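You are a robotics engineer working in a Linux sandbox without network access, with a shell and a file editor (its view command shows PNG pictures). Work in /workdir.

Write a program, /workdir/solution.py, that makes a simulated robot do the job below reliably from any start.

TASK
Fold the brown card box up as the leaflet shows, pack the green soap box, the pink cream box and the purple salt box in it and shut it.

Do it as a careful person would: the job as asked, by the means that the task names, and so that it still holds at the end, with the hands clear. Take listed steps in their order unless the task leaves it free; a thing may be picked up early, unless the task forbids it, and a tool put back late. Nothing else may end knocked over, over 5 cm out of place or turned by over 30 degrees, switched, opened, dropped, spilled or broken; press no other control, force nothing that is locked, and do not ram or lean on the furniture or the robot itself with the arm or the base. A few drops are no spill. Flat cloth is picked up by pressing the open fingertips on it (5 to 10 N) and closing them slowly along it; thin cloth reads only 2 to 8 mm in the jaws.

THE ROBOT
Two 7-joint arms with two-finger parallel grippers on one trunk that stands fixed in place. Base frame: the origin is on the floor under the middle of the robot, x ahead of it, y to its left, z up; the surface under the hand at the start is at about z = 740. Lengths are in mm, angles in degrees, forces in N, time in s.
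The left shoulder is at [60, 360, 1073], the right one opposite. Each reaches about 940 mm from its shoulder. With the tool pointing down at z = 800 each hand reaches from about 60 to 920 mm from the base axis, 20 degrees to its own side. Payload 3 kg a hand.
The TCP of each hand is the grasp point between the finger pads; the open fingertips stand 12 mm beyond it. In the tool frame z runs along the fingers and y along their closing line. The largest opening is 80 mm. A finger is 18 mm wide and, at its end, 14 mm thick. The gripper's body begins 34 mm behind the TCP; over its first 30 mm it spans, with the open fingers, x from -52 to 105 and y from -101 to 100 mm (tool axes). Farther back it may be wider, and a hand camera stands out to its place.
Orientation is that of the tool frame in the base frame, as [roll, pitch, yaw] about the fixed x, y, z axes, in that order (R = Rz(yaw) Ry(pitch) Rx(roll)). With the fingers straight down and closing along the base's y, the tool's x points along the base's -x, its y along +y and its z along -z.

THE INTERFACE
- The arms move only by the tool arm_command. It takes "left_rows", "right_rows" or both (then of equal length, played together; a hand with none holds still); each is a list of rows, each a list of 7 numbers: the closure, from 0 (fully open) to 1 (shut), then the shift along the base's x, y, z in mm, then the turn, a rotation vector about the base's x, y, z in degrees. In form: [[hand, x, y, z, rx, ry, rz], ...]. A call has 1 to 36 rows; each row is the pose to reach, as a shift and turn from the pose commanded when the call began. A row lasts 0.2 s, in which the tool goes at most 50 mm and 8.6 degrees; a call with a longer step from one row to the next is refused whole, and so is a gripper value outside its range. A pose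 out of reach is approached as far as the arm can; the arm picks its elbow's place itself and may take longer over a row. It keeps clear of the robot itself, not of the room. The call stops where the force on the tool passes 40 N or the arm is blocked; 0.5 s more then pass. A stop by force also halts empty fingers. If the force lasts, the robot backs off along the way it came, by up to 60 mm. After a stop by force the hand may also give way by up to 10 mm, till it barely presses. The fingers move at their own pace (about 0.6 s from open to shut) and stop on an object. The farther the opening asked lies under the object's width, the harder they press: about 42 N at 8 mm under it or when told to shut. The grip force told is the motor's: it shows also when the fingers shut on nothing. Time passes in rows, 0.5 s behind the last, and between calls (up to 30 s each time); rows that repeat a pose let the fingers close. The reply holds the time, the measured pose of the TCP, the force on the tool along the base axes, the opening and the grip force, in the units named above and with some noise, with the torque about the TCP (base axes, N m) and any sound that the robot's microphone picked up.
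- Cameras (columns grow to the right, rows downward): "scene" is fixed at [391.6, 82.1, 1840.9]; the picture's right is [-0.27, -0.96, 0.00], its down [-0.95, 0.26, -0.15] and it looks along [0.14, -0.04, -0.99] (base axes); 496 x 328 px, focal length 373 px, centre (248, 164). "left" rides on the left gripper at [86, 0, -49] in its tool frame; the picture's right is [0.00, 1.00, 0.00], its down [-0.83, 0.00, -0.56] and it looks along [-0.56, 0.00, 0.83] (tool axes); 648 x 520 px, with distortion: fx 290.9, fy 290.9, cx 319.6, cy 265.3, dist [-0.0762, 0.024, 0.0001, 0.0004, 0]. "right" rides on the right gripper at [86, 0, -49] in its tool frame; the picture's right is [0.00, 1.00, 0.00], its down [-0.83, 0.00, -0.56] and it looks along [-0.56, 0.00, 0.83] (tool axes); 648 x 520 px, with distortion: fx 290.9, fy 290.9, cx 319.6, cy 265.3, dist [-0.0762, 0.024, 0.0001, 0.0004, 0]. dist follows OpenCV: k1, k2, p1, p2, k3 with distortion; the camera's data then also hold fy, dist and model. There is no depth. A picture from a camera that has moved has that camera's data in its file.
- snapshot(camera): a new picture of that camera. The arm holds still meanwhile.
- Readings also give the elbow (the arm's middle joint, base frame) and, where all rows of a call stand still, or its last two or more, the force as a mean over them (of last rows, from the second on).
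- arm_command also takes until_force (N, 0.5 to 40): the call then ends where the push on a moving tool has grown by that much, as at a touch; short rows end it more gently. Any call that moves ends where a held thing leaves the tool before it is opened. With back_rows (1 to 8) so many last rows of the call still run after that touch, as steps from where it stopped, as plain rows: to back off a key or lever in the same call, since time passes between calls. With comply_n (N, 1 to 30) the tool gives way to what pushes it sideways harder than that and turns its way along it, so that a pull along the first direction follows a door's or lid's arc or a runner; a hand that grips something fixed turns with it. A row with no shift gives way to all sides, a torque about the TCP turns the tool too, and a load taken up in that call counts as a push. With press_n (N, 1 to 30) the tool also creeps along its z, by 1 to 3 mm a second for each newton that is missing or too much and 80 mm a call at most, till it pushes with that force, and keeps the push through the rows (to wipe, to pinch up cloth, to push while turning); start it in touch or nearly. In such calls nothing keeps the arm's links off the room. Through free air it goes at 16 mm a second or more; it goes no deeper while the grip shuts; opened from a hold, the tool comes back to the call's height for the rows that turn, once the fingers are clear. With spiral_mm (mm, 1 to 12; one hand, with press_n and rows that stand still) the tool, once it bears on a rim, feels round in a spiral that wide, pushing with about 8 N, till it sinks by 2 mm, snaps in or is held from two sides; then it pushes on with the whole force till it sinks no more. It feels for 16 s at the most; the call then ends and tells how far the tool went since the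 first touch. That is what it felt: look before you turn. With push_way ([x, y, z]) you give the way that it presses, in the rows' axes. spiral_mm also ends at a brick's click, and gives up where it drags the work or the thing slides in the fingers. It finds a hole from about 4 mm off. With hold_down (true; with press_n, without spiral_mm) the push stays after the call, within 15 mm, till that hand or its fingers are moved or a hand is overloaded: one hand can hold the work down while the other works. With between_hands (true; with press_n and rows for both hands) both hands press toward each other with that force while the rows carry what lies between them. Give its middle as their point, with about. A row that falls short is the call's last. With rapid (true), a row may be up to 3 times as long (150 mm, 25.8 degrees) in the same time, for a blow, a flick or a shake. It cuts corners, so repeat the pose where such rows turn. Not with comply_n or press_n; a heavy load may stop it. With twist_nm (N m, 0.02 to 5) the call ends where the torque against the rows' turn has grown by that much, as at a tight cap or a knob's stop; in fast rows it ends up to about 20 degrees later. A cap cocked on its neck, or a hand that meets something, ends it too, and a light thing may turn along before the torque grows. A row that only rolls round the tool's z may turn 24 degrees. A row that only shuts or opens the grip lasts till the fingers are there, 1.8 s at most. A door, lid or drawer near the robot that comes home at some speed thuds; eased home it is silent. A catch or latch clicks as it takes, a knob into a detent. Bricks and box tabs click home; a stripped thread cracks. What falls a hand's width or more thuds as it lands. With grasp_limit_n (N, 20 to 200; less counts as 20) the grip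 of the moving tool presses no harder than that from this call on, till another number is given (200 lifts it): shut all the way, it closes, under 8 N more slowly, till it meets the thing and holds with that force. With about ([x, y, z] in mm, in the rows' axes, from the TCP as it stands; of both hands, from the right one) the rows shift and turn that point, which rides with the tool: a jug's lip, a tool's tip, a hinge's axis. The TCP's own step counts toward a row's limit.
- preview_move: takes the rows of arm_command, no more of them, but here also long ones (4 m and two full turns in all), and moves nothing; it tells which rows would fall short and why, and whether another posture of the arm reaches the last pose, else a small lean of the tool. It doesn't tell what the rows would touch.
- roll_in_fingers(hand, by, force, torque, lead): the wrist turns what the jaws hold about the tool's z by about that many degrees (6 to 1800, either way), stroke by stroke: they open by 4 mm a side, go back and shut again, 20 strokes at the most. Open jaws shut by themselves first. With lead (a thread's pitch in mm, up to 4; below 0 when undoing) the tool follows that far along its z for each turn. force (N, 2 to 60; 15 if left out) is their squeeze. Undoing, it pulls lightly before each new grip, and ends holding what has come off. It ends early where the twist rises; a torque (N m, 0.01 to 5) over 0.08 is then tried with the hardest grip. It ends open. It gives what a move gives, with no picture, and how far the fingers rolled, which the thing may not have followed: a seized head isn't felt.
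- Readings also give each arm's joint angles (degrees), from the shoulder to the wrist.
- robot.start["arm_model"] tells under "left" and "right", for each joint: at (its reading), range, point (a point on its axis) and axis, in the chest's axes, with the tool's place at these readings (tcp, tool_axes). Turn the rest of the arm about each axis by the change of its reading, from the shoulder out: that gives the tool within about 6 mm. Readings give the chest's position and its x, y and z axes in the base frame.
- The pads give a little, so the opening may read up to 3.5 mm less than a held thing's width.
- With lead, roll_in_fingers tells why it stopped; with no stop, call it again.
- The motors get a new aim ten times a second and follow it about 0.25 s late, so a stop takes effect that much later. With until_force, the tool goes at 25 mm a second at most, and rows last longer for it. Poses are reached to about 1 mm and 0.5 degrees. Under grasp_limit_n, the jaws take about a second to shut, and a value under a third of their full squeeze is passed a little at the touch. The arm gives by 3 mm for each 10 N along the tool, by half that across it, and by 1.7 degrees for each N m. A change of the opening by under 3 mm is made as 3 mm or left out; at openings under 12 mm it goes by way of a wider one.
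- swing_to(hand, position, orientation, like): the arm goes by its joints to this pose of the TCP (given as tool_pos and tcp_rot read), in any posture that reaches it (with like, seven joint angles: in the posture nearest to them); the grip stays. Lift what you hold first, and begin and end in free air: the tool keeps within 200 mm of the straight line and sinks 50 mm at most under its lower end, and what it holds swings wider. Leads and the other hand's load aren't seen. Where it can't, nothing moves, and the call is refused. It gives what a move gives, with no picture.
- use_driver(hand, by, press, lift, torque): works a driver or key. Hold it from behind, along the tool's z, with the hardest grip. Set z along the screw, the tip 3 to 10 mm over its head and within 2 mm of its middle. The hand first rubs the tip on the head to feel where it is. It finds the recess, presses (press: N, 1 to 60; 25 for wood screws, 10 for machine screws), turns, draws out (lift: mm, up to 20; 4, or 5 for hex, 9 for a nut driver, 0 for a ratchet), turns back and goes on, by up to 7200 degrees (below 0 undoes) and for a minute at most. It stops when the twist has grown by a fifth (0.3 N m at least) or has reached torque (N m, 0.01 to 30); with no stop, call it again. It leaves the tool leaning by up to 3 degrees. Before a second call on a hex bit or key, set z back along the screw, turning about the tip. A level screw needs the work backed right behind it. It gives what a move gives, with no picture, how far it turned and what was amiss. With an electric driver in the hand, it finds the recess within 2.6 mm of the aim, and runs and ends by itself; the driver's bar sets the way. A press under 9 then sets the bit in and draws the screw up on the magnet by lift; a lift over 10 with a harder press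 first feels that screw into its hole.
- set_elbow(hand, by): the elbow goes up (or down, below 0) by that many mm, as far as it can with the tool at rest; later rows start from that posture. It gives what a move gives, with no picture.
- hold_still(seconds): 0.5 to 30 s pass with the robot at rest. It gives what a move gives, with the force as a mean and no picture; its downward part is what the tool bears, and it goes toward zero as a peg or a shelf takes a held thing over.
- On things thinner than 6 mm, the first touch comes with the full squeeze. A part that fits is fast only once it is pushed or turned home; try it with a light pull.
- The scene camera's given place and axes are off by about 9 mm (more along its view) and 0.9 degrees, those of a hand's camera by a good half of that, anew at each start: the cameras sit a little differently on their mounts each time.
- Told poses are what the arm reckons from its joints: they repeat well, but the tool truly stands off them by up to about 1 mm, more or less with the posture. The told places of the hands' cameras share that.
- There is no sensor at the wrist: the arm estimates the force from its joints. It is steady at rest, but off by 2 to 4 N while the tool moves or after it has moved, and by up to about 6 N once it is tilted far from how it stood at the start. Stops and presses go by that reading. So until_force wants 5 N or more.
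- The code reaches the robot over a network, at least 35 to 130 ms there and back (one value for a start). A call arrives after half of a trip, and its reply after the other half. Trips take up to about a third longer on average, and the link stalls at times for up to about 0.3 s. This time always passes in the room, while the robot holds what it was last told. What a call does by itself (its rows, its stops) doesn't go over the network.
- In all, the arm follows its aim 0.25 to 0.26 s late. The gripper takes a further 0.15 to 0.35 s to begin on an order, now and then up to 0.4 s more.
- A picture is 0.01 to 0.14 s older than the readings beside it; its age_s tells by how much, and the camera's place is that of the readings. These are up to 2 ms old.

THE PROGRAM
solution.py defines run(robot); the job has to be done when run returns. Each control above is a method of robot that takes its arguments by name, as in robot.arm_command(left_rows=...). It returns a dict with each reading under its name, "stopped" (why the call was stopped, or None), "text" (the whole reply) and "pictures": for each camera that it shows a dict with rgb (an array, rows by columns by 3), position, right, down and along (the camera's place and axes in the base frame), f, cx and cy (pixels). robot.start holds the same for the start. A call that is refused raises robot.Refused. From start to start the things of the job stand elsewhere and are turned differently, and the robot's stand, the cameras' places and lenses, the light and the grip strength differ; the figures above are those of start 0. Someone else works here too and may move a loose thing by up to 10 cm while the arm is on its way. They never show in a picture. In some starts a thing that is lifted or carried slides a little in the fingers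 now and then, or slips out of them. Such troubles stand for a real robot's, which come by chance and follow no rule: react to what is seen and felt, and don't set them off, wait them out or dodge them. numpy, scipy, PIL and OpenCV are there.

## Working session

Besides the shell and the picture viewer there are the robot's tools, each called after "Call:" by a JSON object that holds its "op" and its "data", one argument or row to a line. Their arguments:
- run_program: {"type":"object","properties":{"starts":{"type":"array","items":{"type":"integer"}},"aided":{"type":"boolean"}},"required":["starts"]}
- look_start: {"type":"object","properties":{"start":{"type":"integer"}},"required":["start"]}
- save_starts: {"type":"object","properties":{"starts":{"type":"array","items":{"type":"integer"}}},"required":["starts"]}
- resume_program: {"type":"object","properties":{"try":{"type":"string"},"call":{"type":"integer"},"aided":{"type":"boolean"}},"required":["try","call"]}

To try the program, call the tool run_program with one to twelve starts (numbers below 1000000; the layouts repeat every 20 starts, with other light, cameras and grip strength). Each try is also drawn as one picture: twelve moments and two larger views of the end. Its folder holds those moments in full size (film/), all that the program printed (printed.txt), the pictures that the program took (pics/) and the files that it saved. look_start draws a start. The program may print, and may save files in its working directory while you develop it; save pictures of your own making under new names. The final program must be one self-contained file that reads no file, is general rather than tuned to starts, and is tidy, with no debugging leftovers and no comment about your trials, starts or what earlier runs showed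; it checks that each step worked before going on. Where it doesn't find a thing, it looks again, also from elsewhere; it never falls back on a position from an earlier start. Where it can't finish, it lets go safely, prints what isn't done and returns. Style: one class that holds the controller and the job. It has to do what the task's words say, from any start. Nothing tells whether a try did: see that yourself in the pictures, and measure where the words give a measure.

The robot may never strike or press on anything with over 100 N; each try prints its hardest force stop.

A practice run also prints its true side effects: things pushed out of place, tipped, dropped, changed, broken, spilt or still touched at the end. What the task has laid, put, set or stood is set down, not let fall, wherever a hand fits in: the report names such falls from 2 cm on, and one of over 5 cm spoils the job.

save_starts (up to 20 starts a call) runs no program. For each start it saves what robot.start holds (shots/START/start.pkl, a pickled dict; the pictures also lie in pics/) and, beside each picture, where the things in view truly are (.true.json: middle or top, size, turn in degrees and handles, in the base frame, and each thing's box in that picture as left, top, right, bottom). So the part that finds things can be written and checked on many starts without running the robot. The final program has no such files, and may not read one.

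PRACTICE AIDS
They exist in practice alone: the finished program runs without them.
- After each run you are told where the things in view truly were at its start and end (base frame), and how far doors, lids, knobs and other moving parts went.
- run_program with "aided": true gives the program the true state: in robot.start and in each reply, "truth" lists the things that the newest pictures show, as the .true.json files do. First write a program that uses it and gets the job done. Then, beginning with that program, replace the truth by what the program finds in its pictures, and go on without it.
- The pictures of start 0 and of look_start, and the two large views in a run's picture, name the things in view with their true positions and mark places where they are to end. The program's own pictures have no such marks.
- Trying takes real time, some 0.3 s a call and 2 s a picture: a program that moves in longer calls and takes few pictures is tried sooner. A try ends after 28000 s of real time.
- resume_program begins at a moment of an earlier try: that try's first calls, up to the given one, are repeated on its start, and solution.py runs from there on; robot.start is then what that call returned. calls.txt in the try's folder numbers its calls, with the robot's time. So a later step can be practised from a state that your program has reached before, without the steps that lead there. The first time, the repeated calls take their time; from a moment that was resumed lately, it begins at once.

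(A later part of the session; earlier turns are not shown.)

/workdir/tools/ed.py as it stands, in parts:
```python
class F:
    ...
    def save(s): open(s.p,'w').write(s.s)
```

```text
truly, at the start (base frame, mm): brown card box middle [499.0, 87.0, 741.0], turned -3.0 degrees; green soap box middle [698.0, -211.0, 751.0], turned -20.0 degrees; brown card box inside top [500.0, 89.0, 743.0], turned -3.0 degrees; pink cream box middle [575.0, -285.0, 751.0], turned 168.0 degrees; purple salt box middle [501.0, -198.0, 751.0], turned 55.0 degrees; leaflet middle [814.0, 191.0, 873.0], turned -82.0 degrees; brown card box right back ear middle [620.0, 199.0, 741.0], turned to 0.0 degrees (shut 90.0, open 0.0); brown card box right side middle [615.0, 82.0, 741.0], turned to -0.0 degrees (shut 90.0, open 0.0); brown card box back wall middle [505.0, 208.0, 741.0], turned to -0.0 degrees (shut 90.0, open 0.0); brown card box right lid wing middle [615.0, 322.0, 741.0], turned to 0.0 degrees (shut 90.0, open 0.0); brown card box right front ear middle [609.0, -36.0, 741.0], turned to -0.0 degrees (shut 90.0, open 0.0); brown card box lid middle [510.0, 323.0, 741.0], turned to 0.0 degrees (shut 90.0, open 0.0); brown card box inner wall middle [491.0, -98.0, 741.0], turned to -0.0 degrees (shut 90.0, open 0.0); brown card box front wall middle [494.0, -34.0, 741.0], turned to -0.0 degrees (shut 90.0, open 0.0); brown card box wall top middle [492.0, -66.0, 741.0], turned to -0.0 degrees (shut 90.0, open 0.0); brown card box left back ear middle [390.0, 210.0, 741.0], turned to 0.0 degrees (shut 90.0, open 0.0)
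truly, at the end (base frame, mm): brown card box wall top middle [490.0, -233.0, 800.0], turned to 87.3 degrees (shut 90.0, open 0.0); brown card box front wall middle [490.0, -236.0, 771.0], turned to 89.5 degrees (shut 90.0, open 0.0); brown card box inner wall middle [490.0, -229.0, 771.0], turned to 92.0 degrees (shut 90.0, open 0.0); brown card box left side middle [395.0, -154.0, 771.0], turned to 89.8 degrees (shut 90.0, open 0.0); brown card box left lid wing middle [402.0, -149.0, 773.0], turned to 98.4 degrees (shut 90.0, open 0.0); brown card box lid middle [480.0, -138.0, 796.0], turned to 94.2 degrees (shut 90.0, open 0.0); brown card box right lid wing middle [559.0, -133.0, 773.0], turned to 98.4 degrees (shut 90.0, open 0.0); brown card box right side middle [567.0, -136.0, 771.0], turned to 90.1 degrees (shut 90.0, open 0.0)
truly, parts that move: brown card box right back ear turns from 90 (shut) to 0 (open) degrees: 0 at the start, -64.8 to 160.2 on the way, 89.5 at the end; brown card box right side turns from 90 (shut) to 0 (open) degrees: -0 at the start, -0 to 157.5 on the way, 90.1 at the end; brown card box back wall turns from 90 (shut) to 0 (open) degrees: -0 at the start, -0.1 to 88.1 on the way, 88 at the end; brown card box right lid wing turns from 90 (shut) to 0 (open) degrees: 0 at the start, 0 to 166.2 on the way, 98.4 at the end; brown card box right front ear turns from 90 (shut) to 0 (open) degrees: -0 at the start, -66.8 to 151.3 on the way, 89.6 at the end; brown card box lid turns from 90 (shut) to 0 (open) degrees: 0 at the start, -2.5 to 94.2 on the way, 94.2 at the end; brown card box inner wall turns from 90 (shut) to 0 (open) degrees: -0 at the start, -1.6 to 109.2 on the way, 92 at the end; brown card box front wall turns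 from 90 (shut) to 0 (open) degrees: -0 at the start, -0 to 90.5 on the way, 89.5 at the end
The box is folded, packed and shut.

start 216: the program ran to its end; ended at 553 s after 358 calls; force stops 1, the hardest at 40 N; side effects: none; picture: runs/067_start216/film.png
truly, at the start (base frame, mm): brown card box middle [443.0, 124.0, 741.0], turned 14.0 degrees; green soap box middle [340.0, -260.0, 751.0], turned 4.0 degrees; brown card box inside top [443.0, 125.0, 743.0], turned 14.0 degrees; pink cream box middle [629.0, -128.0, 751.0], turned -118.0 degrees; purple salt box middle [580.0, -277.0, 751.0], turned 16.0 degrees; brown card box right back ear middle [528.0, 265.0, 741.0], turned to 0.0 degrees (shut 90.0, open 0.0); brown card box right side middle [556.0, 151.0, 741.0], turned to -0.0 degrees (shut 90.0, open 0.0); leaflet middle [799.0, 112.0, 873.0], turned -88.0 degrees; brown card box right lid wing middle [488.0, 381.0, 741.0], turned to 0.0 degrees (shut 90.0, open 0.0); brown card box back wall middle [415.0, 241.0, 741.0], turned to -0.0 degrees (shut 90.0, open 0.0); brown card box right front ear middle [583.0, 37.0, 741.0], turned to -0.0 degrees (shut 90.0, open 0.0); brown card box lid middle [387.0, 353.0, 741.0], turned to 0.0 degrees (shut 90.0, open 0.0); brown card box front wall middle [472.0, 6.0, 741.0], turned to -0.0 degrees (shut 90.0, open 0.0); brown card box left back ear middle [303.0, 210.0, 741.0], turned to 0.0 degrees (shut 90.0, open 0.0); brown card box wall top middle [480.0, -25.0, 741.0], turned to -0.0 degrees (shut 90.0, open 0.0); brown card box left side middle [331.0, 96.0, 741.0], turned to -0.0 degrees (shut 90.0, open 0.0)
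truly, at the end (base frame, mm): brown card box wall top middle [477.0, -238.0, 800.0], turned to 86.6 degrees (shut 90.0, open 0.0); brown card box front wall middle [477.0, -241.0, 771.0], turned to 89.5 degrees (shut 90.0, open 0.0); brown card box inner wall middle [476.0, -234.0, 771.0], turned to 92.7 degrees (shut 90.0, open 0.0); brown card box left side middle [381.0, -160.0, 771.0], turned to 89.9 degrees (shut 90.0, open 0.0); brown card box left lid wing middle [389.0, -155.0, 774.0], turned to 99.5 degrees (shut 90.0, open 0.0); brown card box lid middle [466.0, -143.0, 797.0], turned to 93.8 degrees (shut 90.0, open 0.0); brown card box right lid wing middle [545.0, -137.0, 774.0], turned to 98.3 degrees (shut 90.0, open 0.0); brown card box right side middle [553.0, -141.0, 771.0], turned to 90.0 degrees (shut 90.0, open 0.0)
truly, parts that move: brown card box right back ear turns from 90 (shut) to 0 (open) degrees: 0 at the start, -66 to 159.2 on the way, 89.5 at the end; brown card box right side turns from 90 (shut) to 0 (open) degrees: -0 at the start, -0 to 157.9 on the way, 90 at the end; brown card box right lid wing turns from 90 (shut) to 0 (open) degrees: 0 at the start, 0 to 165.8 on the way, 98.3 at the end; brown card box back wall turns from 90 (shut) to 0 (open) degrees: -0 at the start, -0.2 to 90.4 on the way, 88 at the end; brown card box right front ear turns from 90 (shut) to 0 (open) degrees: -0 at the start, -67.9 to 151 on the way, 89.6 at the end; brown card box lid turns from 90 (shut) to 0 (open) degrees: 0 at the start, -2.6 to 93.8 on the way, 93.8 at the end; brown card box front wall turns from 90 (shut) to 0 (open) degrees: -0 at the start, -0 to 90.6 on the way, 89.5 at the end; brown card box left back ear turns from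 90 (shut) to 0 (open) degrees: 0 at the start, -68.1 to 157.9 on the way, 89.5 at the end
Trouble trying to raise the first side: a move was cut short (stopped in row 10 (left hand): the force on the tool passed its limit at 40 N (the readings are from after the stop); the commanded pose is now the measured one).
The box is folded, packed and shut.

start 204: the program ran to its end; ended at 554 s after 352 calls; force stops 0; side effects: none; picture: runs/067_start204/film.png
truly, at the start (base frame, mm): brown card box middle [514.0, 197.0, 741.0], turned -2.0 degrees; green soap box middle [382.0, -138.0, 751.0], turned -79.0 degrees; brown card box inside top [515.0, 198.0, 743.0], turned -2.0 degrees; pink cream box middle [592.0, -130.0, 751.0], turned 94.0 degrees; purple salt box middle [754.0, -129.0, 751.0], turned 71.0 degrees; brown card box back wall middle [520.0, 317.0, 741.0], turned to -0.0 degrees (shut 90.0, open 0.0); brown card box right back ear middle [635.0, 309.0, 741.0], turned to 0.0 degrees (shut 90.0, open 0.0); brown card box right side middle [630.0, 192.0, 741.0], turned to -0.0 degrees (shut 90.0, open 0.0); brown card box lid middle [524.0, 433.0, 741.0], turned to 0.0 degrees (shut 90.0, open 0.0); brown card box right lid wing middle [629.0, 432.0, 741.0], turned to 0.0 degrees (shut 90.0, open 0.0); brown card box left back ear middle [404.0, 319.0, 741.0], turned to 0.0 degrees (shut 90.0, open 0.0); brown card box left side middle [399.0, 202.0, 741.0], turned to 0.0 degrees (shut 90.0, open 0.0); leaflet middle [844.0, 370.0, 873.0], turned -91.0 degrees; brown card box left lid wing middle [420.0, 441.0, 741.0], turned to 0.0 degrees (shut 90.0, open 0.0); brown card box right front ear middle [625.0, 74.0, 741.0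], turned to -0.0 degrees (shut 90.0, open 0.0); brown card box front wall middle [509.0, 76.0, 741.0], turned to -0.0 degrees (shut 90.0, open 0.0)
truly, at the end (base frame, mm): brown card box middle [515.0, -145.0, 741.0], turned 7.0 degrees; brown card box wall top middle [525.0, -233.0, 800.0], turned to 86.1 degrees (shut 90.0, open 0.0); brown card box front wall middle [526.0, -236.0, 771.0], turned to 89.5 degrees (shut 90.0, open 0.0); brown card box inner wall middle [525.0, -229.0, 771.0], turned to 93.1 degrees (shut 90.0, open 0.0); brown card box left side middle [429.0, -155.0, 771.0], turned to 89.9 degrees (shut 90.0, open 0.0); brown card box left lid wing middle [437.0, -150.0, 774.0], turned to 98.7 degrees (shut 90.0, open 0.0); brown card box lid middle [514.0, -138.0, 796.0], turned to 94.2 degrees (shut 90.0, open 0.0); small drawer middle [452.0, -850.0, 759.0], turned -90.0 degrees; brown card box right lid wing middle [593.0, -132.0, 774.0], turned to 98.6 degrees (shut 90.0, open 0.0); brown card box right side middle [601.0, -135.0, 771.0], turned to 90.0 degrees (shut 90.0, open 0.0)
truly, parts that move: brown card box back wall turns from 90 (shut) to 0 (open) degrees: -0 at the start, -0.1 to 88.5 on the way, 88 at the end; brown card box right back ear turns from 90 (shut) to 0 (open) degrees: 0 at the start, -64.4 to 160 on the way, 89.5 at the end; brown card box right side turns from 90 (shut) to 0 (open) degrees: -0 at the start, -0 to 157.3 on the way, 90 at the end; brown card box lid turns from 90 (shut) to 0 (open) degrees: 0 at the start, -2.5 to 94.2 on the way, 94.2 at the end; brown card box right lid wing turns from 90 (shut) to 0 (open) degrees: 0 at the start, 0 to 166.5 on the way, 98.6 at the end; brown card box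 left back ear turns from 90 (shut) to 0 (open) degrees: 0 at the start, -63.5 to 159.1 on the way, 89.5 at the end; brown card box left side turns from 90 (shut) to 0 (open) degrees: 0 at the start, 0 to 156.5 on the way, 89.9 at the end; brown card box left lid wing turns from 90 (shut) to 0 (open) degrees: 0 at the start, 0 to 166.6 on the way, 98.7 at the end
The box is folded, packed and shut.

start 217: the program ran to its end; ended at 556 s after 335 calls; force stops 0; side effects: none; picture: runs/067_start217/film.png
truly, at the start (base frame, mm): brown card box middle [439.0, 46.0, 741.0], turned 21.0 degrees; green soap box middle [494.0, -261.0, 751.0], turned 26.0 degrees; brown card box inside top [439.0, 47.0, 743.0], turned 21.0 degrees; pink cream box middle [412.0, -391.0, 751.0], turned -136.0 degrees; purple salt box middle [605.0, -242.0, 751.0], turned -135.0 degrees; leaflet middle [830.0, 179.0, 873.0], turned -96.0 degrees; brown card box right side middle [547.0, 87.0, 741.0], turned to -0.0 degrees (shut 90.0, open 0.0); brown card box right front ear middle [589.0, -23.0, 741.0], turned to -0.0 degrees (shut 90.0, open 0.0); brown card box right back ear middle [505.0, 197.0, 741.0], turned to 0.0 degrees (shut 90.0, open 0.0); brown card box front wall middle [483.0, -67.0, 741.0], turned to -0.0 degrees (shut 90.0, open 0.0); brown card box back wall middle [396.0, 158.0, 741.0], turned to -0.0 degrees (shut 90.0, open 0.0); brown card box inner wall middle [506.0, -127.0, 741.0], turned to -0.0 degrees (shut 90.0, open 0.0); brown card box right lid wing middle [451.0, 307.0, 741.0], turned to 0.0 degrees (shut 90.0, open 0.0); brown card box wall top middle [494.0, -97.0, 741.0], turned to -0.0 degrees (shut 90.0, open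 0.0); brown card box left front ear middle [374.0, -106.0, 741.0], turned to -0.0 degrees (shut 90.0, open 0.0); brown card box lid middle [354.0, 266.0, 741.0], turned to -0.0 degrees (shut 90.0, open 0.0)
truly, at the end (base frame, mm): brown card box middle [504.0, -148.0, 741.0], turned 7.0 degrees; brown card box wall top middle [515.0, -236.0, 800.0], turned to 86.7 degrees (shut 90.0, open 0.0); brown card box front wall middle [515.0, -240.0, 771.0], turned to 89.5 degrees (shut 90.0, open 0.0); brown card box inner wall middle [514.0, -233.0, 771.0], turned to 92.6 degrees (shut 90.0, open 0.0); brown card box left side middle [418.0, -159.0, 771.0], turned to 90.0 degrees (shut 90.0, open 0.0); brown card box left lid wing middle [426.0, -154.0, 774.0], turned to 99.1 degrees (shut 90.0, open 0.0); brown card box lid middle [503.0, -141.0, 797.0], turned to 93.9 degrees (shut 90.0, open 0.0); brown card box right lid wing middle [581.0, -135.0, 774.0], turned to 99.2 degrees (shut 90.0, open 0.0); brown card box right side middle [590.0, -138.0, 771.0], turned to 90.1 degrees (shut 90.0, open 0.0)
truly, parts that move: brown card box right side turns from 90 (shut) to 0 (open) degrees: -0 at the start, -0 to 158 on the way, 90.1 at the end; brown card box right front ear turns from 90 (shut) to 0 (open) degrees: -0 at the start, -68.5 to 150.2 on the way, 89.6 at the end; brown card box right back ear turns from 90 (shut) to 0 (open) degrees: 0 at the start, -66.9 to 158.9 on the way, 89.5 at the end; brown card box front wall turns from 90 (shut) to 0 (open) degrees: -0 at the start, -0 to 90.6 on the way, 89.5 at the end; brown card box back wall turns from 90 (shut) to 0 (open) degrees: -0 at the start, -0.3 to 88.2 on the way, 88 at the end; brown card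 box inner wall turns from 90 (shut) to 0 (open) degrees: -0 at the start, -1.1 to 112.6 on the way, 92.6 at the end; brown card box right lid wing turns from 90 (shut) to 0 (open) degrees: 0 at the start, 0 to 167.3 on the way, 99.2 at the end; brown card box wall top turns from 90 (shut) to 0 (open) degrees: -0 at the start, -0 to 96.1 on the way, 86.7 at the end
The box is folded, packed and shut.

start 219: the program ran to its end; ended at 534 s after 341 calls; force stops 0; side effects: none; picture: runs/067_start219/film.png
truly, at the start (base frame, mm): brown card box middle [452.0, 136.0, 741.0], turned -2.0 degrees; green soap box middle [511.0, -344.0, 751.0], turned 150.0 degrees; brown card box inside top [453.0, 138.0, 743.0], turned -2.0 degrees; pink cream box middle [416.0, -308.0, 751.0], turned 109.0 degrees; purple salt box middle [530.0, -171.0, 751.0], turned -20.0 degrees; brown card box right side middle [568.0, 131.0, 741.0], turned to -0.0 degrees (shut 90.0, open 0.0); brown card box right front ear middle [563.0, 14.0, 741.0], turned to -0.0 degrees (shut 90.0, open 0.0); brown card box right back ear middle [573.0, 249.0, 741.0], turned to 0.0 degrees (shut 90.0, open 0.0); leaflet middle [791.0, 249.0, 873.0], turned -110.0 degrees; brown card box front wall middle [447.0, 15.0, 741.0], turned to -0.0 degrees (shut 90.0, open 0.0); brown card box back wall middle [458.0, 257.0, 741.0], turned to -0.0 degrees (shut 90.0, open 0.0); brown card box wall top middle [446.0, -17.0, 741.0], turned to -0.0 degrees (shut 90.0, open 0.0); brown card box inner wall middle [445.0, -49.0, 741.0], turned to -0.0 degrees (shut 90.0, open 0.0); brown card box left side middle [337.0, 141.0, 741.0], turned to -0.0 degrees (shut 90.0, open 0.0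); brown card box right lid wing middle [567.0, 371.0, 741.0], turned to 0.0 degrees (shut 90.0, open 0.0); brown card box left front ear middle [332.0, 23.0, 741.0], turned to -0.0 degrees (shut 90.0, open 0.0)
truly, at the end (base frame, mm): brown card box wall top middle [451.0, -199.0, 800.0], turned to 86.9 degrees (shut 90.0, open 0.0); brown card box front wall middle [452.0, -202.0, 771.0], turned to 89.5 degrees (shut 90.0, open 0.0); brown card box inner wall middle [451.0, -195.0, 771.0], turned to 92.4 degrees (shut 90.0, open 0.0); brown card box left side middle [356.0, -120.0, 771.0], turned to 89.6 degrees (shut 90.0, open 0.0); brown card box lid middle [442.0, -104.0, 796.0], turned to 94.1 degrees (shut 90.0, open 0.0); brown card box left lid wing middle [364.0, -115.0, 774.0], turned to 99.0 degrees (shut 90.0, open 0.0); brown card box right lid wing middle [520.0, -99.0, 774.0], turned to 98.6 degrees (shut 90.0, open 0.0); brown card box right side middle [528.0, -102.0, 771.0], turned to 90.0 degrees (shut 90.0, open 0.0); leaflet middle [791.0, 249.0, 873.0], turned -110.0 degrees; brown card box back wall middle [433.0, -19.0, 771.0], turned to 88.0 degrees (shut 90.0, open 0.0)
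truly, parts that move: brown card box right side turns from 90 (shut) to 0 (open) degrees: -0 at the start, -0 to 158 on the way, 90 at the end; brown card box right front ear turns from 90 (shut) to 0 (open) degrees: -0 at the start, -68.1 to 151.6 on the way, 89.6 at the end; brown card box right back ear turns from 90 (shut) to 0 (open) degrees: 0 at the start, -68 to 159.3 on the way, 89.5 at the end; brown card box front wall turns from 90 (shut) to 0 (open) degrees: -0 at the start, -0 to 90.6 on the way, 89.5 at the end; brown card box back wall turns from 90 (shut) to 0 (open) degrees: -0 at the start, -0.4 to 90.4 on the way, 88 at the end; brown card box wall top turns from 90 (shut) to 0 (open) degrees: -0 at the start, -0 to 90.5 on the way, 86.9 at the end; brown card box inner wall turns from 90 (shut) to 0 (open) degrees: -0 at the start, -1.6 to 113.2 on the way, 92.4 at the end; brown card box left side turns from 90 (shut) to 0 (open) degrees: -0 at the start, -0 to 157.5 on the way, 89.6 at the end
The box is folded, packed and shut.

start 211: the program ran to its end; ended at 533 s after 330 calls; force stops 0; side effects: none; picture: runs/067_start211/film.png
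truly, at the start (base frame, mm): brown card box middle [508.0, 233.0, 741.0], turned 6.0 degrees; green soap box middle [409.0, -63.0, 751.0], turned -112.0 degrees; brown card box inside top [507.0, 235.0, 743.0], turned 6.0 degrees; pink cream box middle [529.0, -86.0, 751.0], turned 118.0 degrees; purple salt box middle [649.0, -87.0, 751.0], turned 112.0 degrees; brown card box back wall middle [495.0, 354.0, 741.0], turned to -0.0 degrees (shut 90.0, open 0.0); brown card box left back ear middle [380.0, 338.0, 741.0], turned to 0.0 degrees (shut 90.0, open 0.0); brown card box left side middle [393.0, 221.0, 741.0], turned to 0.0 degrees (shut 90.0, open 0.0); brown card box lid middle [482.0, 468.0, 741.0], turned to 0.0 degrees (shut 90.0, open 0.0); brown card box left lid wing middle [377.0, 461.0, 741.0], turned to 0.0 degrees (shut 90.0, open 0.0); brown card box right back ear middle [610.0, 363.0, 741.0], turned to 0.0 degrees (shut 90.0, open 0.0); brown card box right side middle [623.0, 246.0, 741.0], turned to -0.0 degrees (shut 90.0, open 0.0); brown card box right lid wing middle [586.0, 483.0, 741.0], turned to 0.0 degrees (shut 90.0, open 0.0); brown card box left front ear middle [405.0, 104.0, 741.0], turned to -0.0 degrees (shut 90.0, open 0.0); brown card box front wall middle [521.0, 113.0, 741.0], turned to -0.0 degrees (shut 90.0, open 0.0); leaflet middle [763.0, 292.0, 873.0], turned -82.0 degrees
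truly, at the end (base frame, mm): brown card box wall top middle [453.0, -234.0, 800.0], turned to 86.4 degrees (shut 90.0, open 0.0); brown card box front wall middle [454.0, -238.0, 771.0], turned to 89.5 degrees (shut 90.0, open 0.0); brown card box inner wall middle [453.0, -231.0, 771.0], turned to 92.9 degrees (shut 90.0, open 0.0); brown card box left side middle [357.0, -157.0, 771.0], turned to 89.9 degrees (shut 90.0, open 0.0); brown card box left lid wing middle [364.0, -152.0, 774.0], turned to 99.0 degrees (shut 90.0, open 0.0); brown card box lid middle [442.0, -140.0, 796.0], turned to 94.2 degrees (shut 90.0, open 0.0); small drawer middle [403.0, -800.0, 759.0], turned -90.0 degrees; leaflet middle [763.0, 292.0, 873.0], turned -82.0 degrees; stepped wall panel middle [571.0, -792.0, 789.0], turned -90.0 degrees; brown card box right lid wing middle [520.0, -133.0, 774.0], turned to 98.8 degrees (shut 90.0, open 0.0); brown card box right side middle [528.0, -136.0, 771.0], turned to 90.1 degrees (shut 90.0, open 0.0)
truly, parts that move: brown card box back wall turns from 90 (shut) to 0 (open) degrees: -0 at the start, -0.3 to 88.4 on the way, 88 at the end; brown card box left back ear turns from 90 (shut) to 0 (open) degrees: 0 at the start, -67.1 to 156.9 on the way, 89.5 at the end; brown card box left side turns from 90 (shut) to 0 (open) degrees: 0 at the start, 0 to 157.7 on the way, 89.9 at the end; brown card box lid turns from 90 (shut) to 0 (open) degrees: 0 at the start, -2.6 to 94.2 on the way, 94.2 at the end; brown card box left lid wing turns from 90 (shut) to 0 (open) degrees: 0 at the start, 0 to 167 on the way, 99 at the end; brown card box right back ear turns from 90 (shut) to 0 (open) degrees: 0 at the start, -63.6 to 158.6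 on the way, 89.5 at the end; brown card box right side turns from 90 (shut) to 0 (open) degrees: -0 at the start, -0 to 157 on the way, 90.1 at the end; brown card box right lid wing turns from 90 (shut) to 0 (open) degrees: 0 at the start, 0 to 166.8 on the way, 98.8 at the end
The box is folded, packed and shut.
```

```bash
cd /workdir && cmp solution.py dev/final_v1.py && echo same && wc -l solution.py && ls runs | tail -15 && ls runs/067_start209 runs/067_start209/film && cat tools/sheet.py
```

```text
same
1253 solution.py
066_start117
066_start118
066_start119
067_start200
067_start201
067_start204
067_start207
067_start208
067_start209
067_start210
067_start211
067_start214
067_start216
067_start217
067_start219
runs/067_start209:
calls.txt
film
film.png
pics
printed.txt
solution.py

runs/067_start209/film:
00_0s.png
01_23s.png
02_45s.png
03_81s.png
04_102s.png
05_132s.png
06_171s.png
07_213s.png
08_273s.png
09_378s.png
10_469s.png
11_563s.png
import sys,glob
from PIL import Image, ImageDraw
# sheet.py run cols scale names...
run=sorted(glob.glob(f'/workdir/runs/{sys.argv[1]}*'))[-1]; cols=int(sys.argv[2]); sc=float(sys.argv[3])
names=sys.argv[4:] or [p.split('/')[-1][:-4] for p in sorted(glob.glob(run+'/pics/*.png')) if '/000_' not in p]
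fs=[]
for n in names: fs+=sorted(glob.glob(f'{run}/pics/{n}*.png')) if '/' not in n else sorted(glob.glob(f'{run}/{n}*.png'))
w,h=int(648*sc),int(520*sc); rows=(len(fs)+cols-1)//cols
o=Image.new('RGB',(w*cols,h*rows))
for i,f in enumerate(fs):
    im=Image.open(f).convert('RGB')
    if 'left' in f or 'right' in f: im=im.rotate(180)
    k=min(w/im.width,h/im.height); im=im.resize((int(im.width*k),int(im.height*k)),Image.LANCZOS)
    ImageDraw.Draw(im).text((4,4),f.split('/')[-1][:-4],fill=(255,255,0)); o.paste(im,(w*(i%cols),h*(i//cols)))
o.save('/workdir/view/a.png')
```

View /workdir/runs/067_start209/film.png

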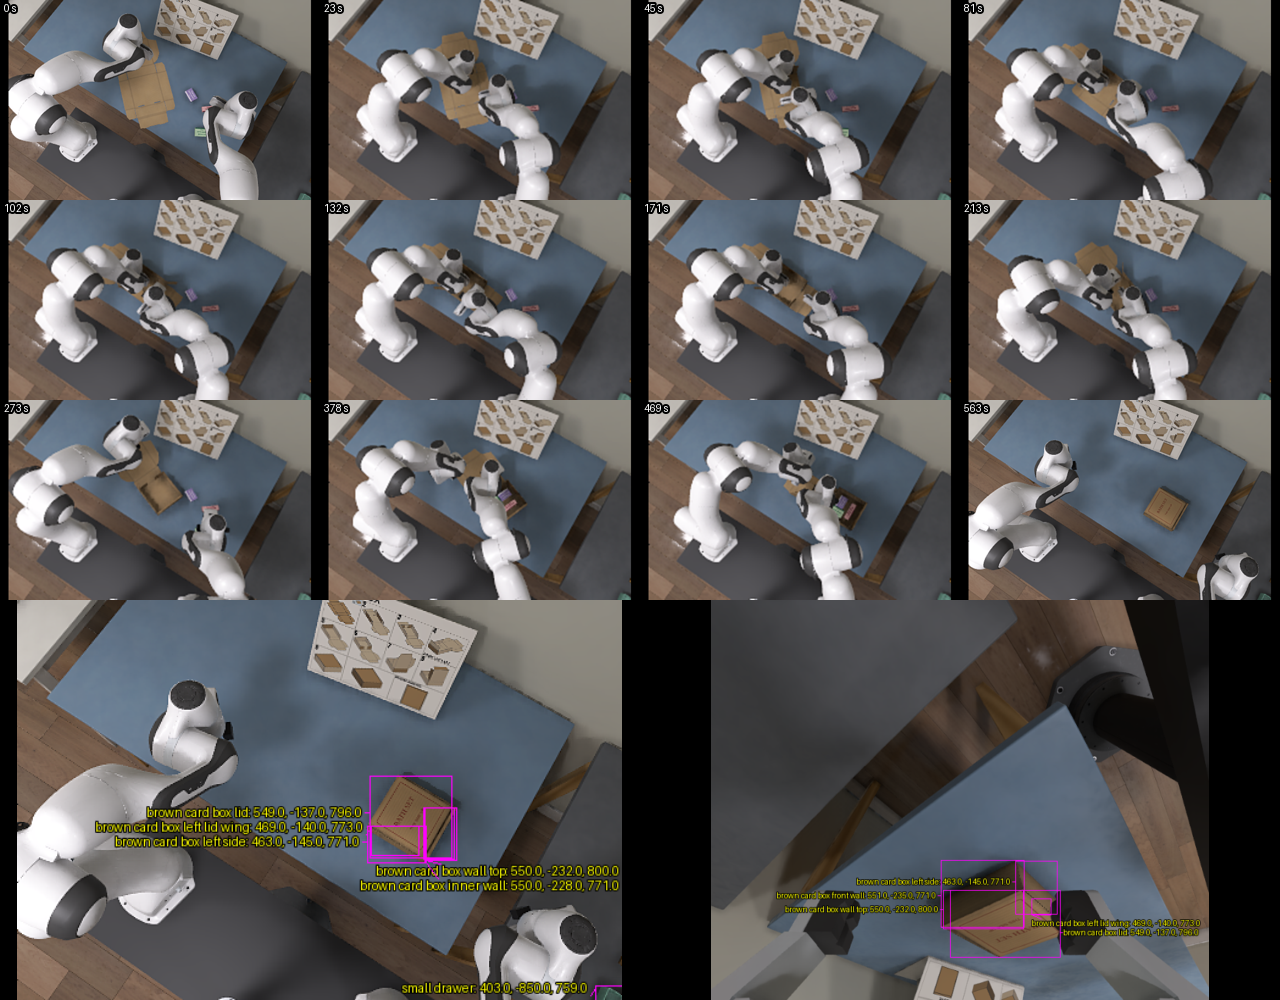

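```bash
cd /workdir && ls runs/067_start200/pics | tr '\n' ' ' && echo && cat runs/067_start200/printed.txt && for d in runs/067_start*; do echo "== $d"; cat $d/printed.txt; cmp $d/solution.py solution.py; done
```

```text
000_left.json 000_left.png 000_right.json 000_right.png 000_scene.json 000_scene.png 002_left.json 002_left.png 003_right.json 003_right.png 006_left.json 006_left.png 007_right.json 007_right.png 009_left.json 009_left.png 010_right.json 010_right.png 013_left.json 013_left.png 014_right.json 014_right.png 021_right.json 021_right.png 046_right.json 046_right.png 054_right.json 054_right.png 066_left.json 066_left.png 067_right.json 067_right.png 074_right.json 074_right.png 099_right.json 099_right.png 108_right.json 108_right.png 116_right.json 116_right.png 130_right.json 130_right.png 155_left.json 155_left.png 161_left.json 161_left.png 164_left.json 164_left.png 170_left.json 170_left.png 177_left.json 177_left.png 191_left.json 191_left.png 193_right.json 193_right.png 199_left.json 199_left.png 205_left.json 205_left.png 207_right.json 207_right.png 209_right.json 209_right.png 216_left.json 216_left.png 221_left.json 221_left.png 223_right.json 223_right.png 225_right.json 225_right.png 232_left.json 232_left.png 237_left.json 237_left.png 239_right.json 239_right.png 243_right.json 243_right.png 252_right.json 252_right.png 253_left.json 253_left.png 261_left.json 261_left.png 282_left.json 282_left.png 289_right.json 289_right.png 298_right.json 298_right.png 299_left.json 299_left.png 307_left.json 307_left.png 328_left.json 328_left.png 350_left.json 350_left.png 357_right.json 357_right.png 362_left.json 362_left.png 376_left.json 376_left.png 377_right.json 377_right.png 
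The box is folded, packed and shut.
== runs/067_start200
The box is folded, packed and shut.
== runs/067_start201
The box is folded, packed and shut.
== runs/067_start204
The box is folded, packed and shut.
== runs/067_start207
The box is folded, packed and shut.
== runs/067_start208
Trouble trying to fold the near wing: a move was cut short (stopped in row 10 (right hand): the force on the tool passed its limit at 40 N (the readings are from after the stop); the commanded pose is now the measured one).
Trouble trying to fold the far wing: the crease stands at only 2 degrees.
The box is folded, packed and shut.
== runs/067_start209
purple salt box: a move was cut short (stopped in row 1 (right hand): the held thing left the tool; the commanded pose is now the measured one)
Trouble trying to bring the lid within reach: a move was cut short (stopped in row 2 (right hand): the force on the tool passed its limit at 40 N (the readings are from after the stop); the commanded pose is now the measured one).
The box is folded, packed and shut.
== runs/067_start210
The box is folded, packed and shut.
== runs/067_start211
The box is folded, packed and shut.
== runs/067_start214
The box is folded, packed and shut.
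== runs/067_start216
Trouble trying to raise the first side: a move was cut short (stopped in row 10 (left hand): the force on the tool passed its limit at 40 N (the readings are from after the stop); the commanded pose is now the measured one).
The box is folded, packed and shut.
== runs/067_start217
The box is folded, packed and shut.
== runs/067_start219
The box is folded, packed and shut.
```

```bash
cd /workdir && python - <<'E'
import glob
from PIL import Image, ImageDraw
ds=sorted(glob.glob('runs/067_start*'))
o=Image.new('RGB',(4*420,3*280))
for i,d in enumerate(ds):
    f=sorted(glob.glob(d+'/film/*.png'))[-1]
    im=Image.open(f).convert('RGB').resize((420,280),Image.LANCZOS)
    ImageDraw.Draw(im).text((4,4),d[-3:],fill=(255,255,0))
    o.paste(im,(420*(i%4),280*(i//4)))
o.save('view/ends.png')
E
```

```text
(no output)
```

View /workdir/view/ends.png

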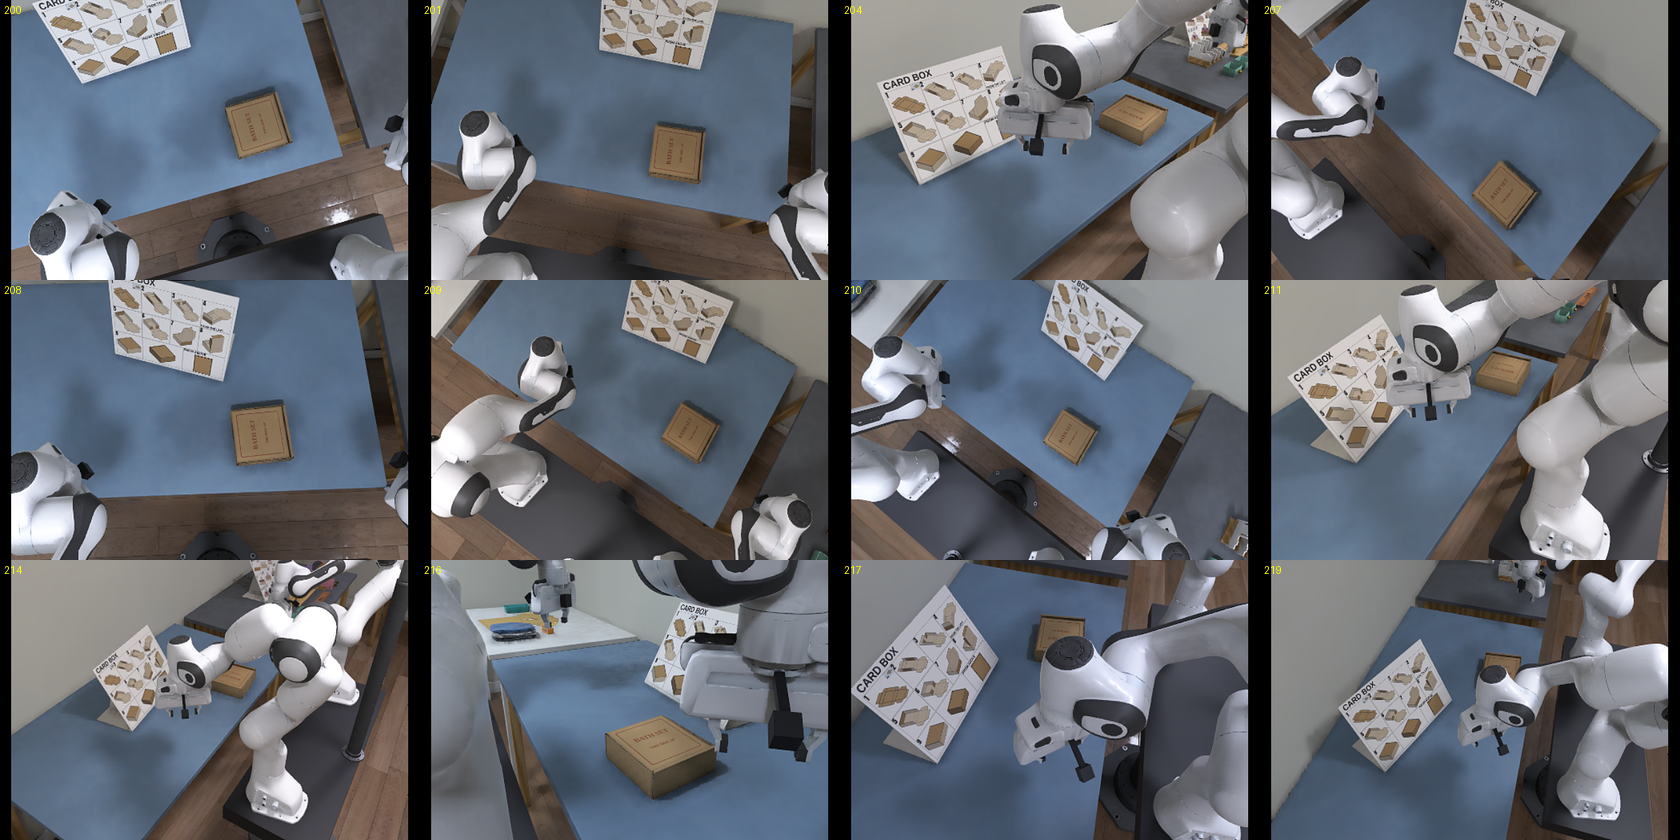

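```bash
cd /workdir && python - <<'E'
import glob, numpy as np, cv2
from PIL import Image, ImageDraw
ds=sorted(glob.glob('runs/067_start*'))
o=Image.new('RGB',(4*420,3*337)); o2=Image.new('RGB',(4*420,3*337))
for i,d in enumerate(ds):
    fs=sorted(glob.glob(d+'/pics/*_left.png')+glob.glob(d+'/pics/*_right.png'))
    f=fs[-2]
    im=Image.open(f).convert('RGB').rotate(180).resize((420,337),Image.LANCZOS)
    ImageDraw.Draw(im).text((4,4),d[-3:]+' '+f.split('/')[-1],fill=(255,255,0))
    o.paste(im,(420*(i%4),337*(i//4)))
    # packed: last right picture before the first left picture following three carton sequences
    names=[x.split('/')[-1] for x in fs]
    # find triple of consecutive right pictures late in the run
    idx=[k for k in range(len(names)-3) if all('right' in names[k+j] for j in range(3)) and 'left' in names[k+3]]
    k=idx[-1]+1
    im=Image.open(fs[k]).convert('RGB').rotate(180).resize((420,337),Image.LANCZOS)
    ImageDraw.Draw(im).text((4,4),d[-3:]+' '+names[k],fill=(255,255,0))
    o2.paste(im,(420*(i%4),337*(i//4)))
o.save('view/shut.png'); o2.save('view/packed.png')
E
```

```text
(no output)
```

View /workdir/view/packed.png

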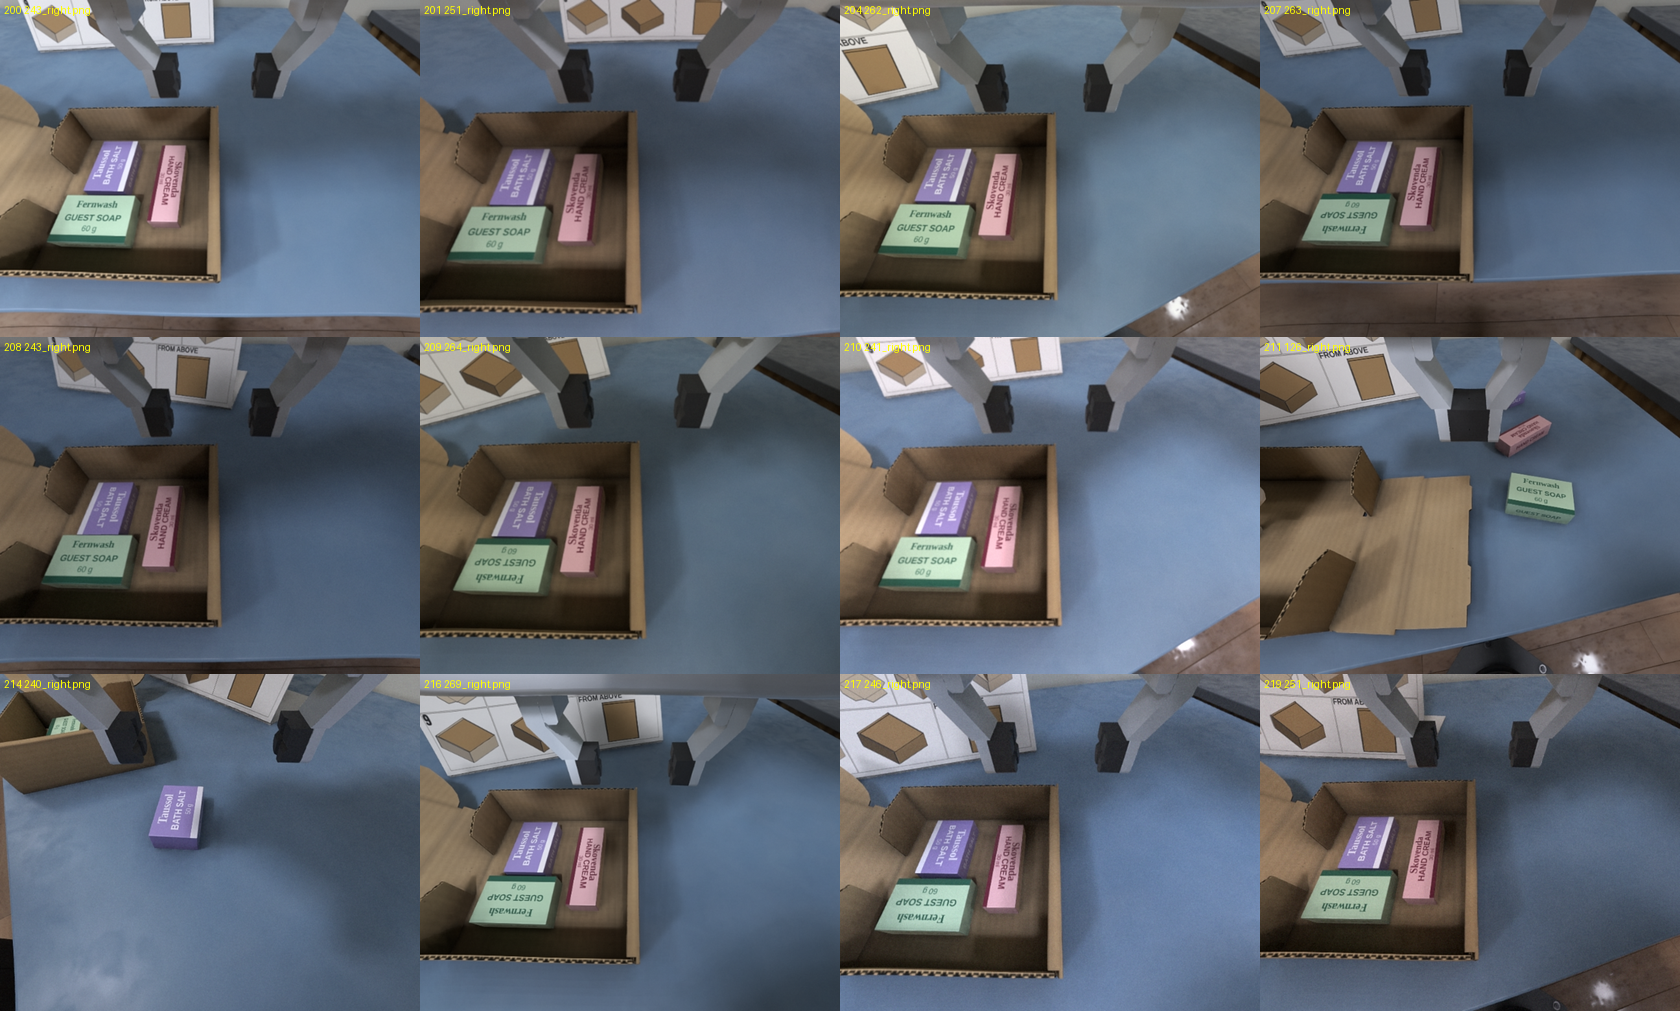

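View /workdir/view/shut.png

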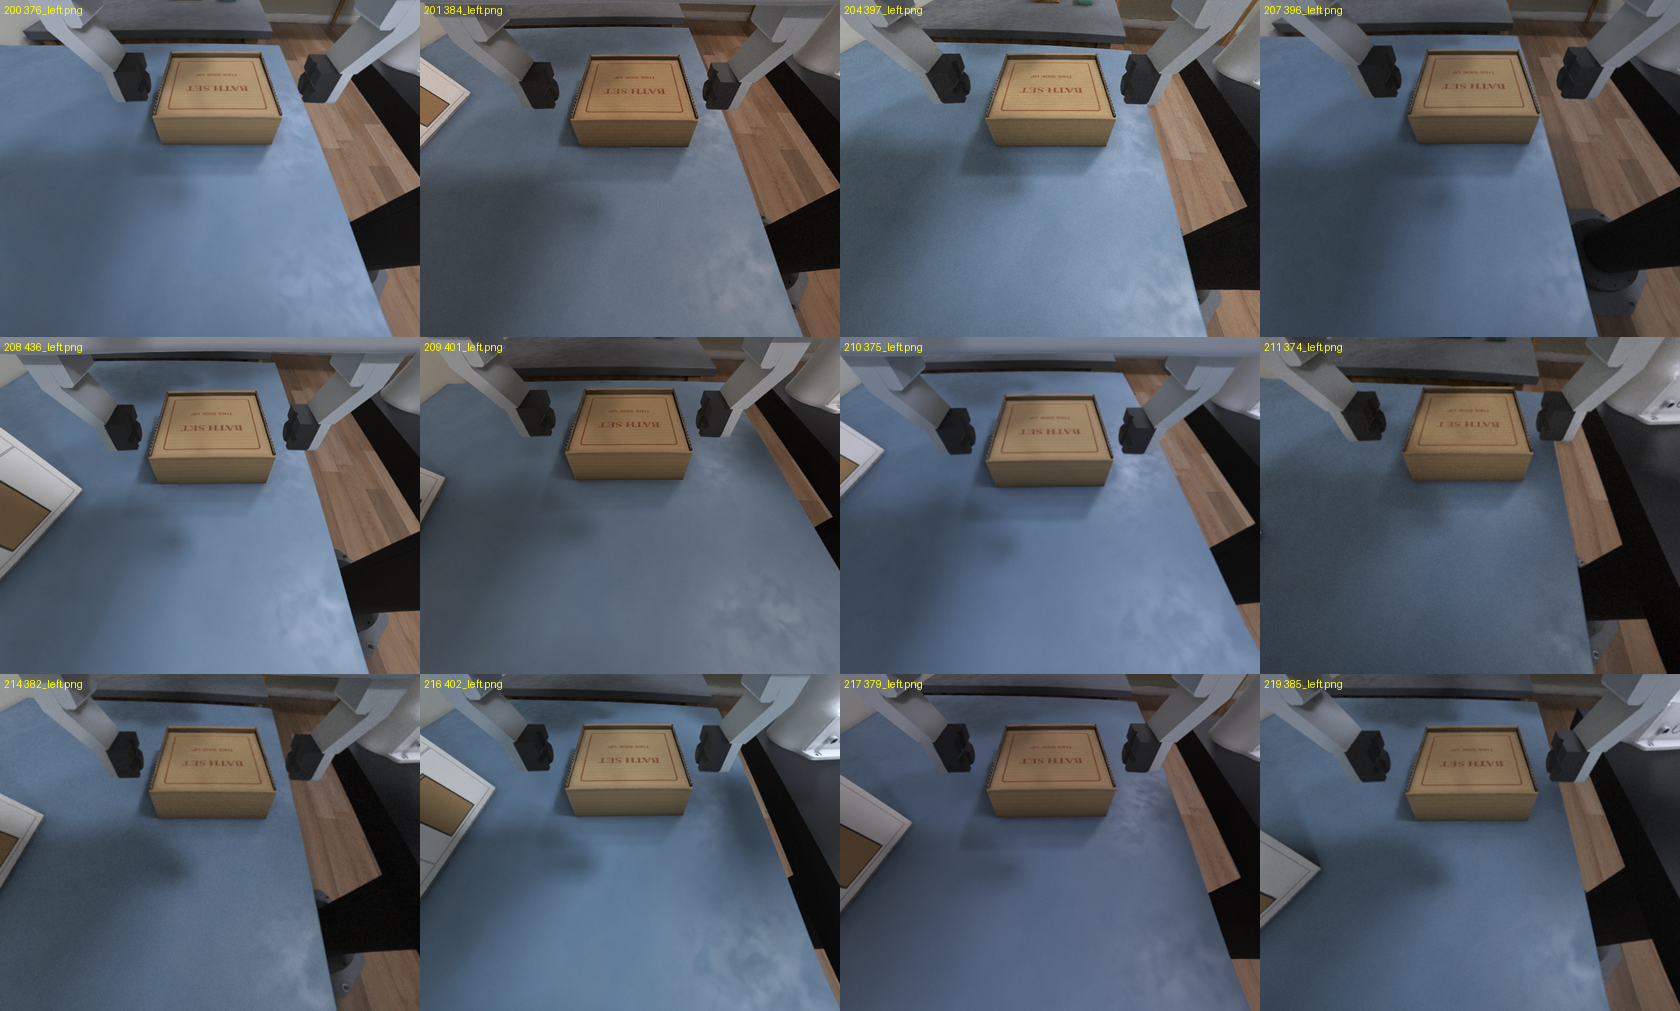

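```bash
cd /workdir && python - <<'E'
import glob
from PIL import Image, ImageDraw
o=Image.new('RGB',(5*330,2*265))
for j,s in enumerate((211,214)):
    fs=[f for f in sorted(glob.glob(f'runs/067_start{s}/pics/*_right.png')) if 230<int(f.split('/')[-1][:3])<275][-5:]
    for i,f in enumerate(fs):
        im=Image.open(f).convert('RGB').rotate(180).resize((330,265),Image.LANCZOS)
        ImageDraw.Draw(im).text((4,4),f'{s} '+f.split('/')[-1],fill=(255,255,0))
        o.paste(im,(330*i,265*j))
o.save('view/packed2.png')
E
ls runs | sed 's/.*start//' | sort -n | uniq | tr '\n' ' '
```

```text
0 1 3 4 5 6 8 9 10 11 15 17 18 19 20 21 22 23 24 25 26 27 29 30 31 33 37 39 41 44 47 51 52 53 54 55 56 57 58 59 60 62 63 64 65 66 68 71 75 77 79 81 87 89 90 93 94 102 103 104 105 106 111 112 113 115 117 118 119 200 201 204 207 208 209 210 211 214 216 217 219 
```

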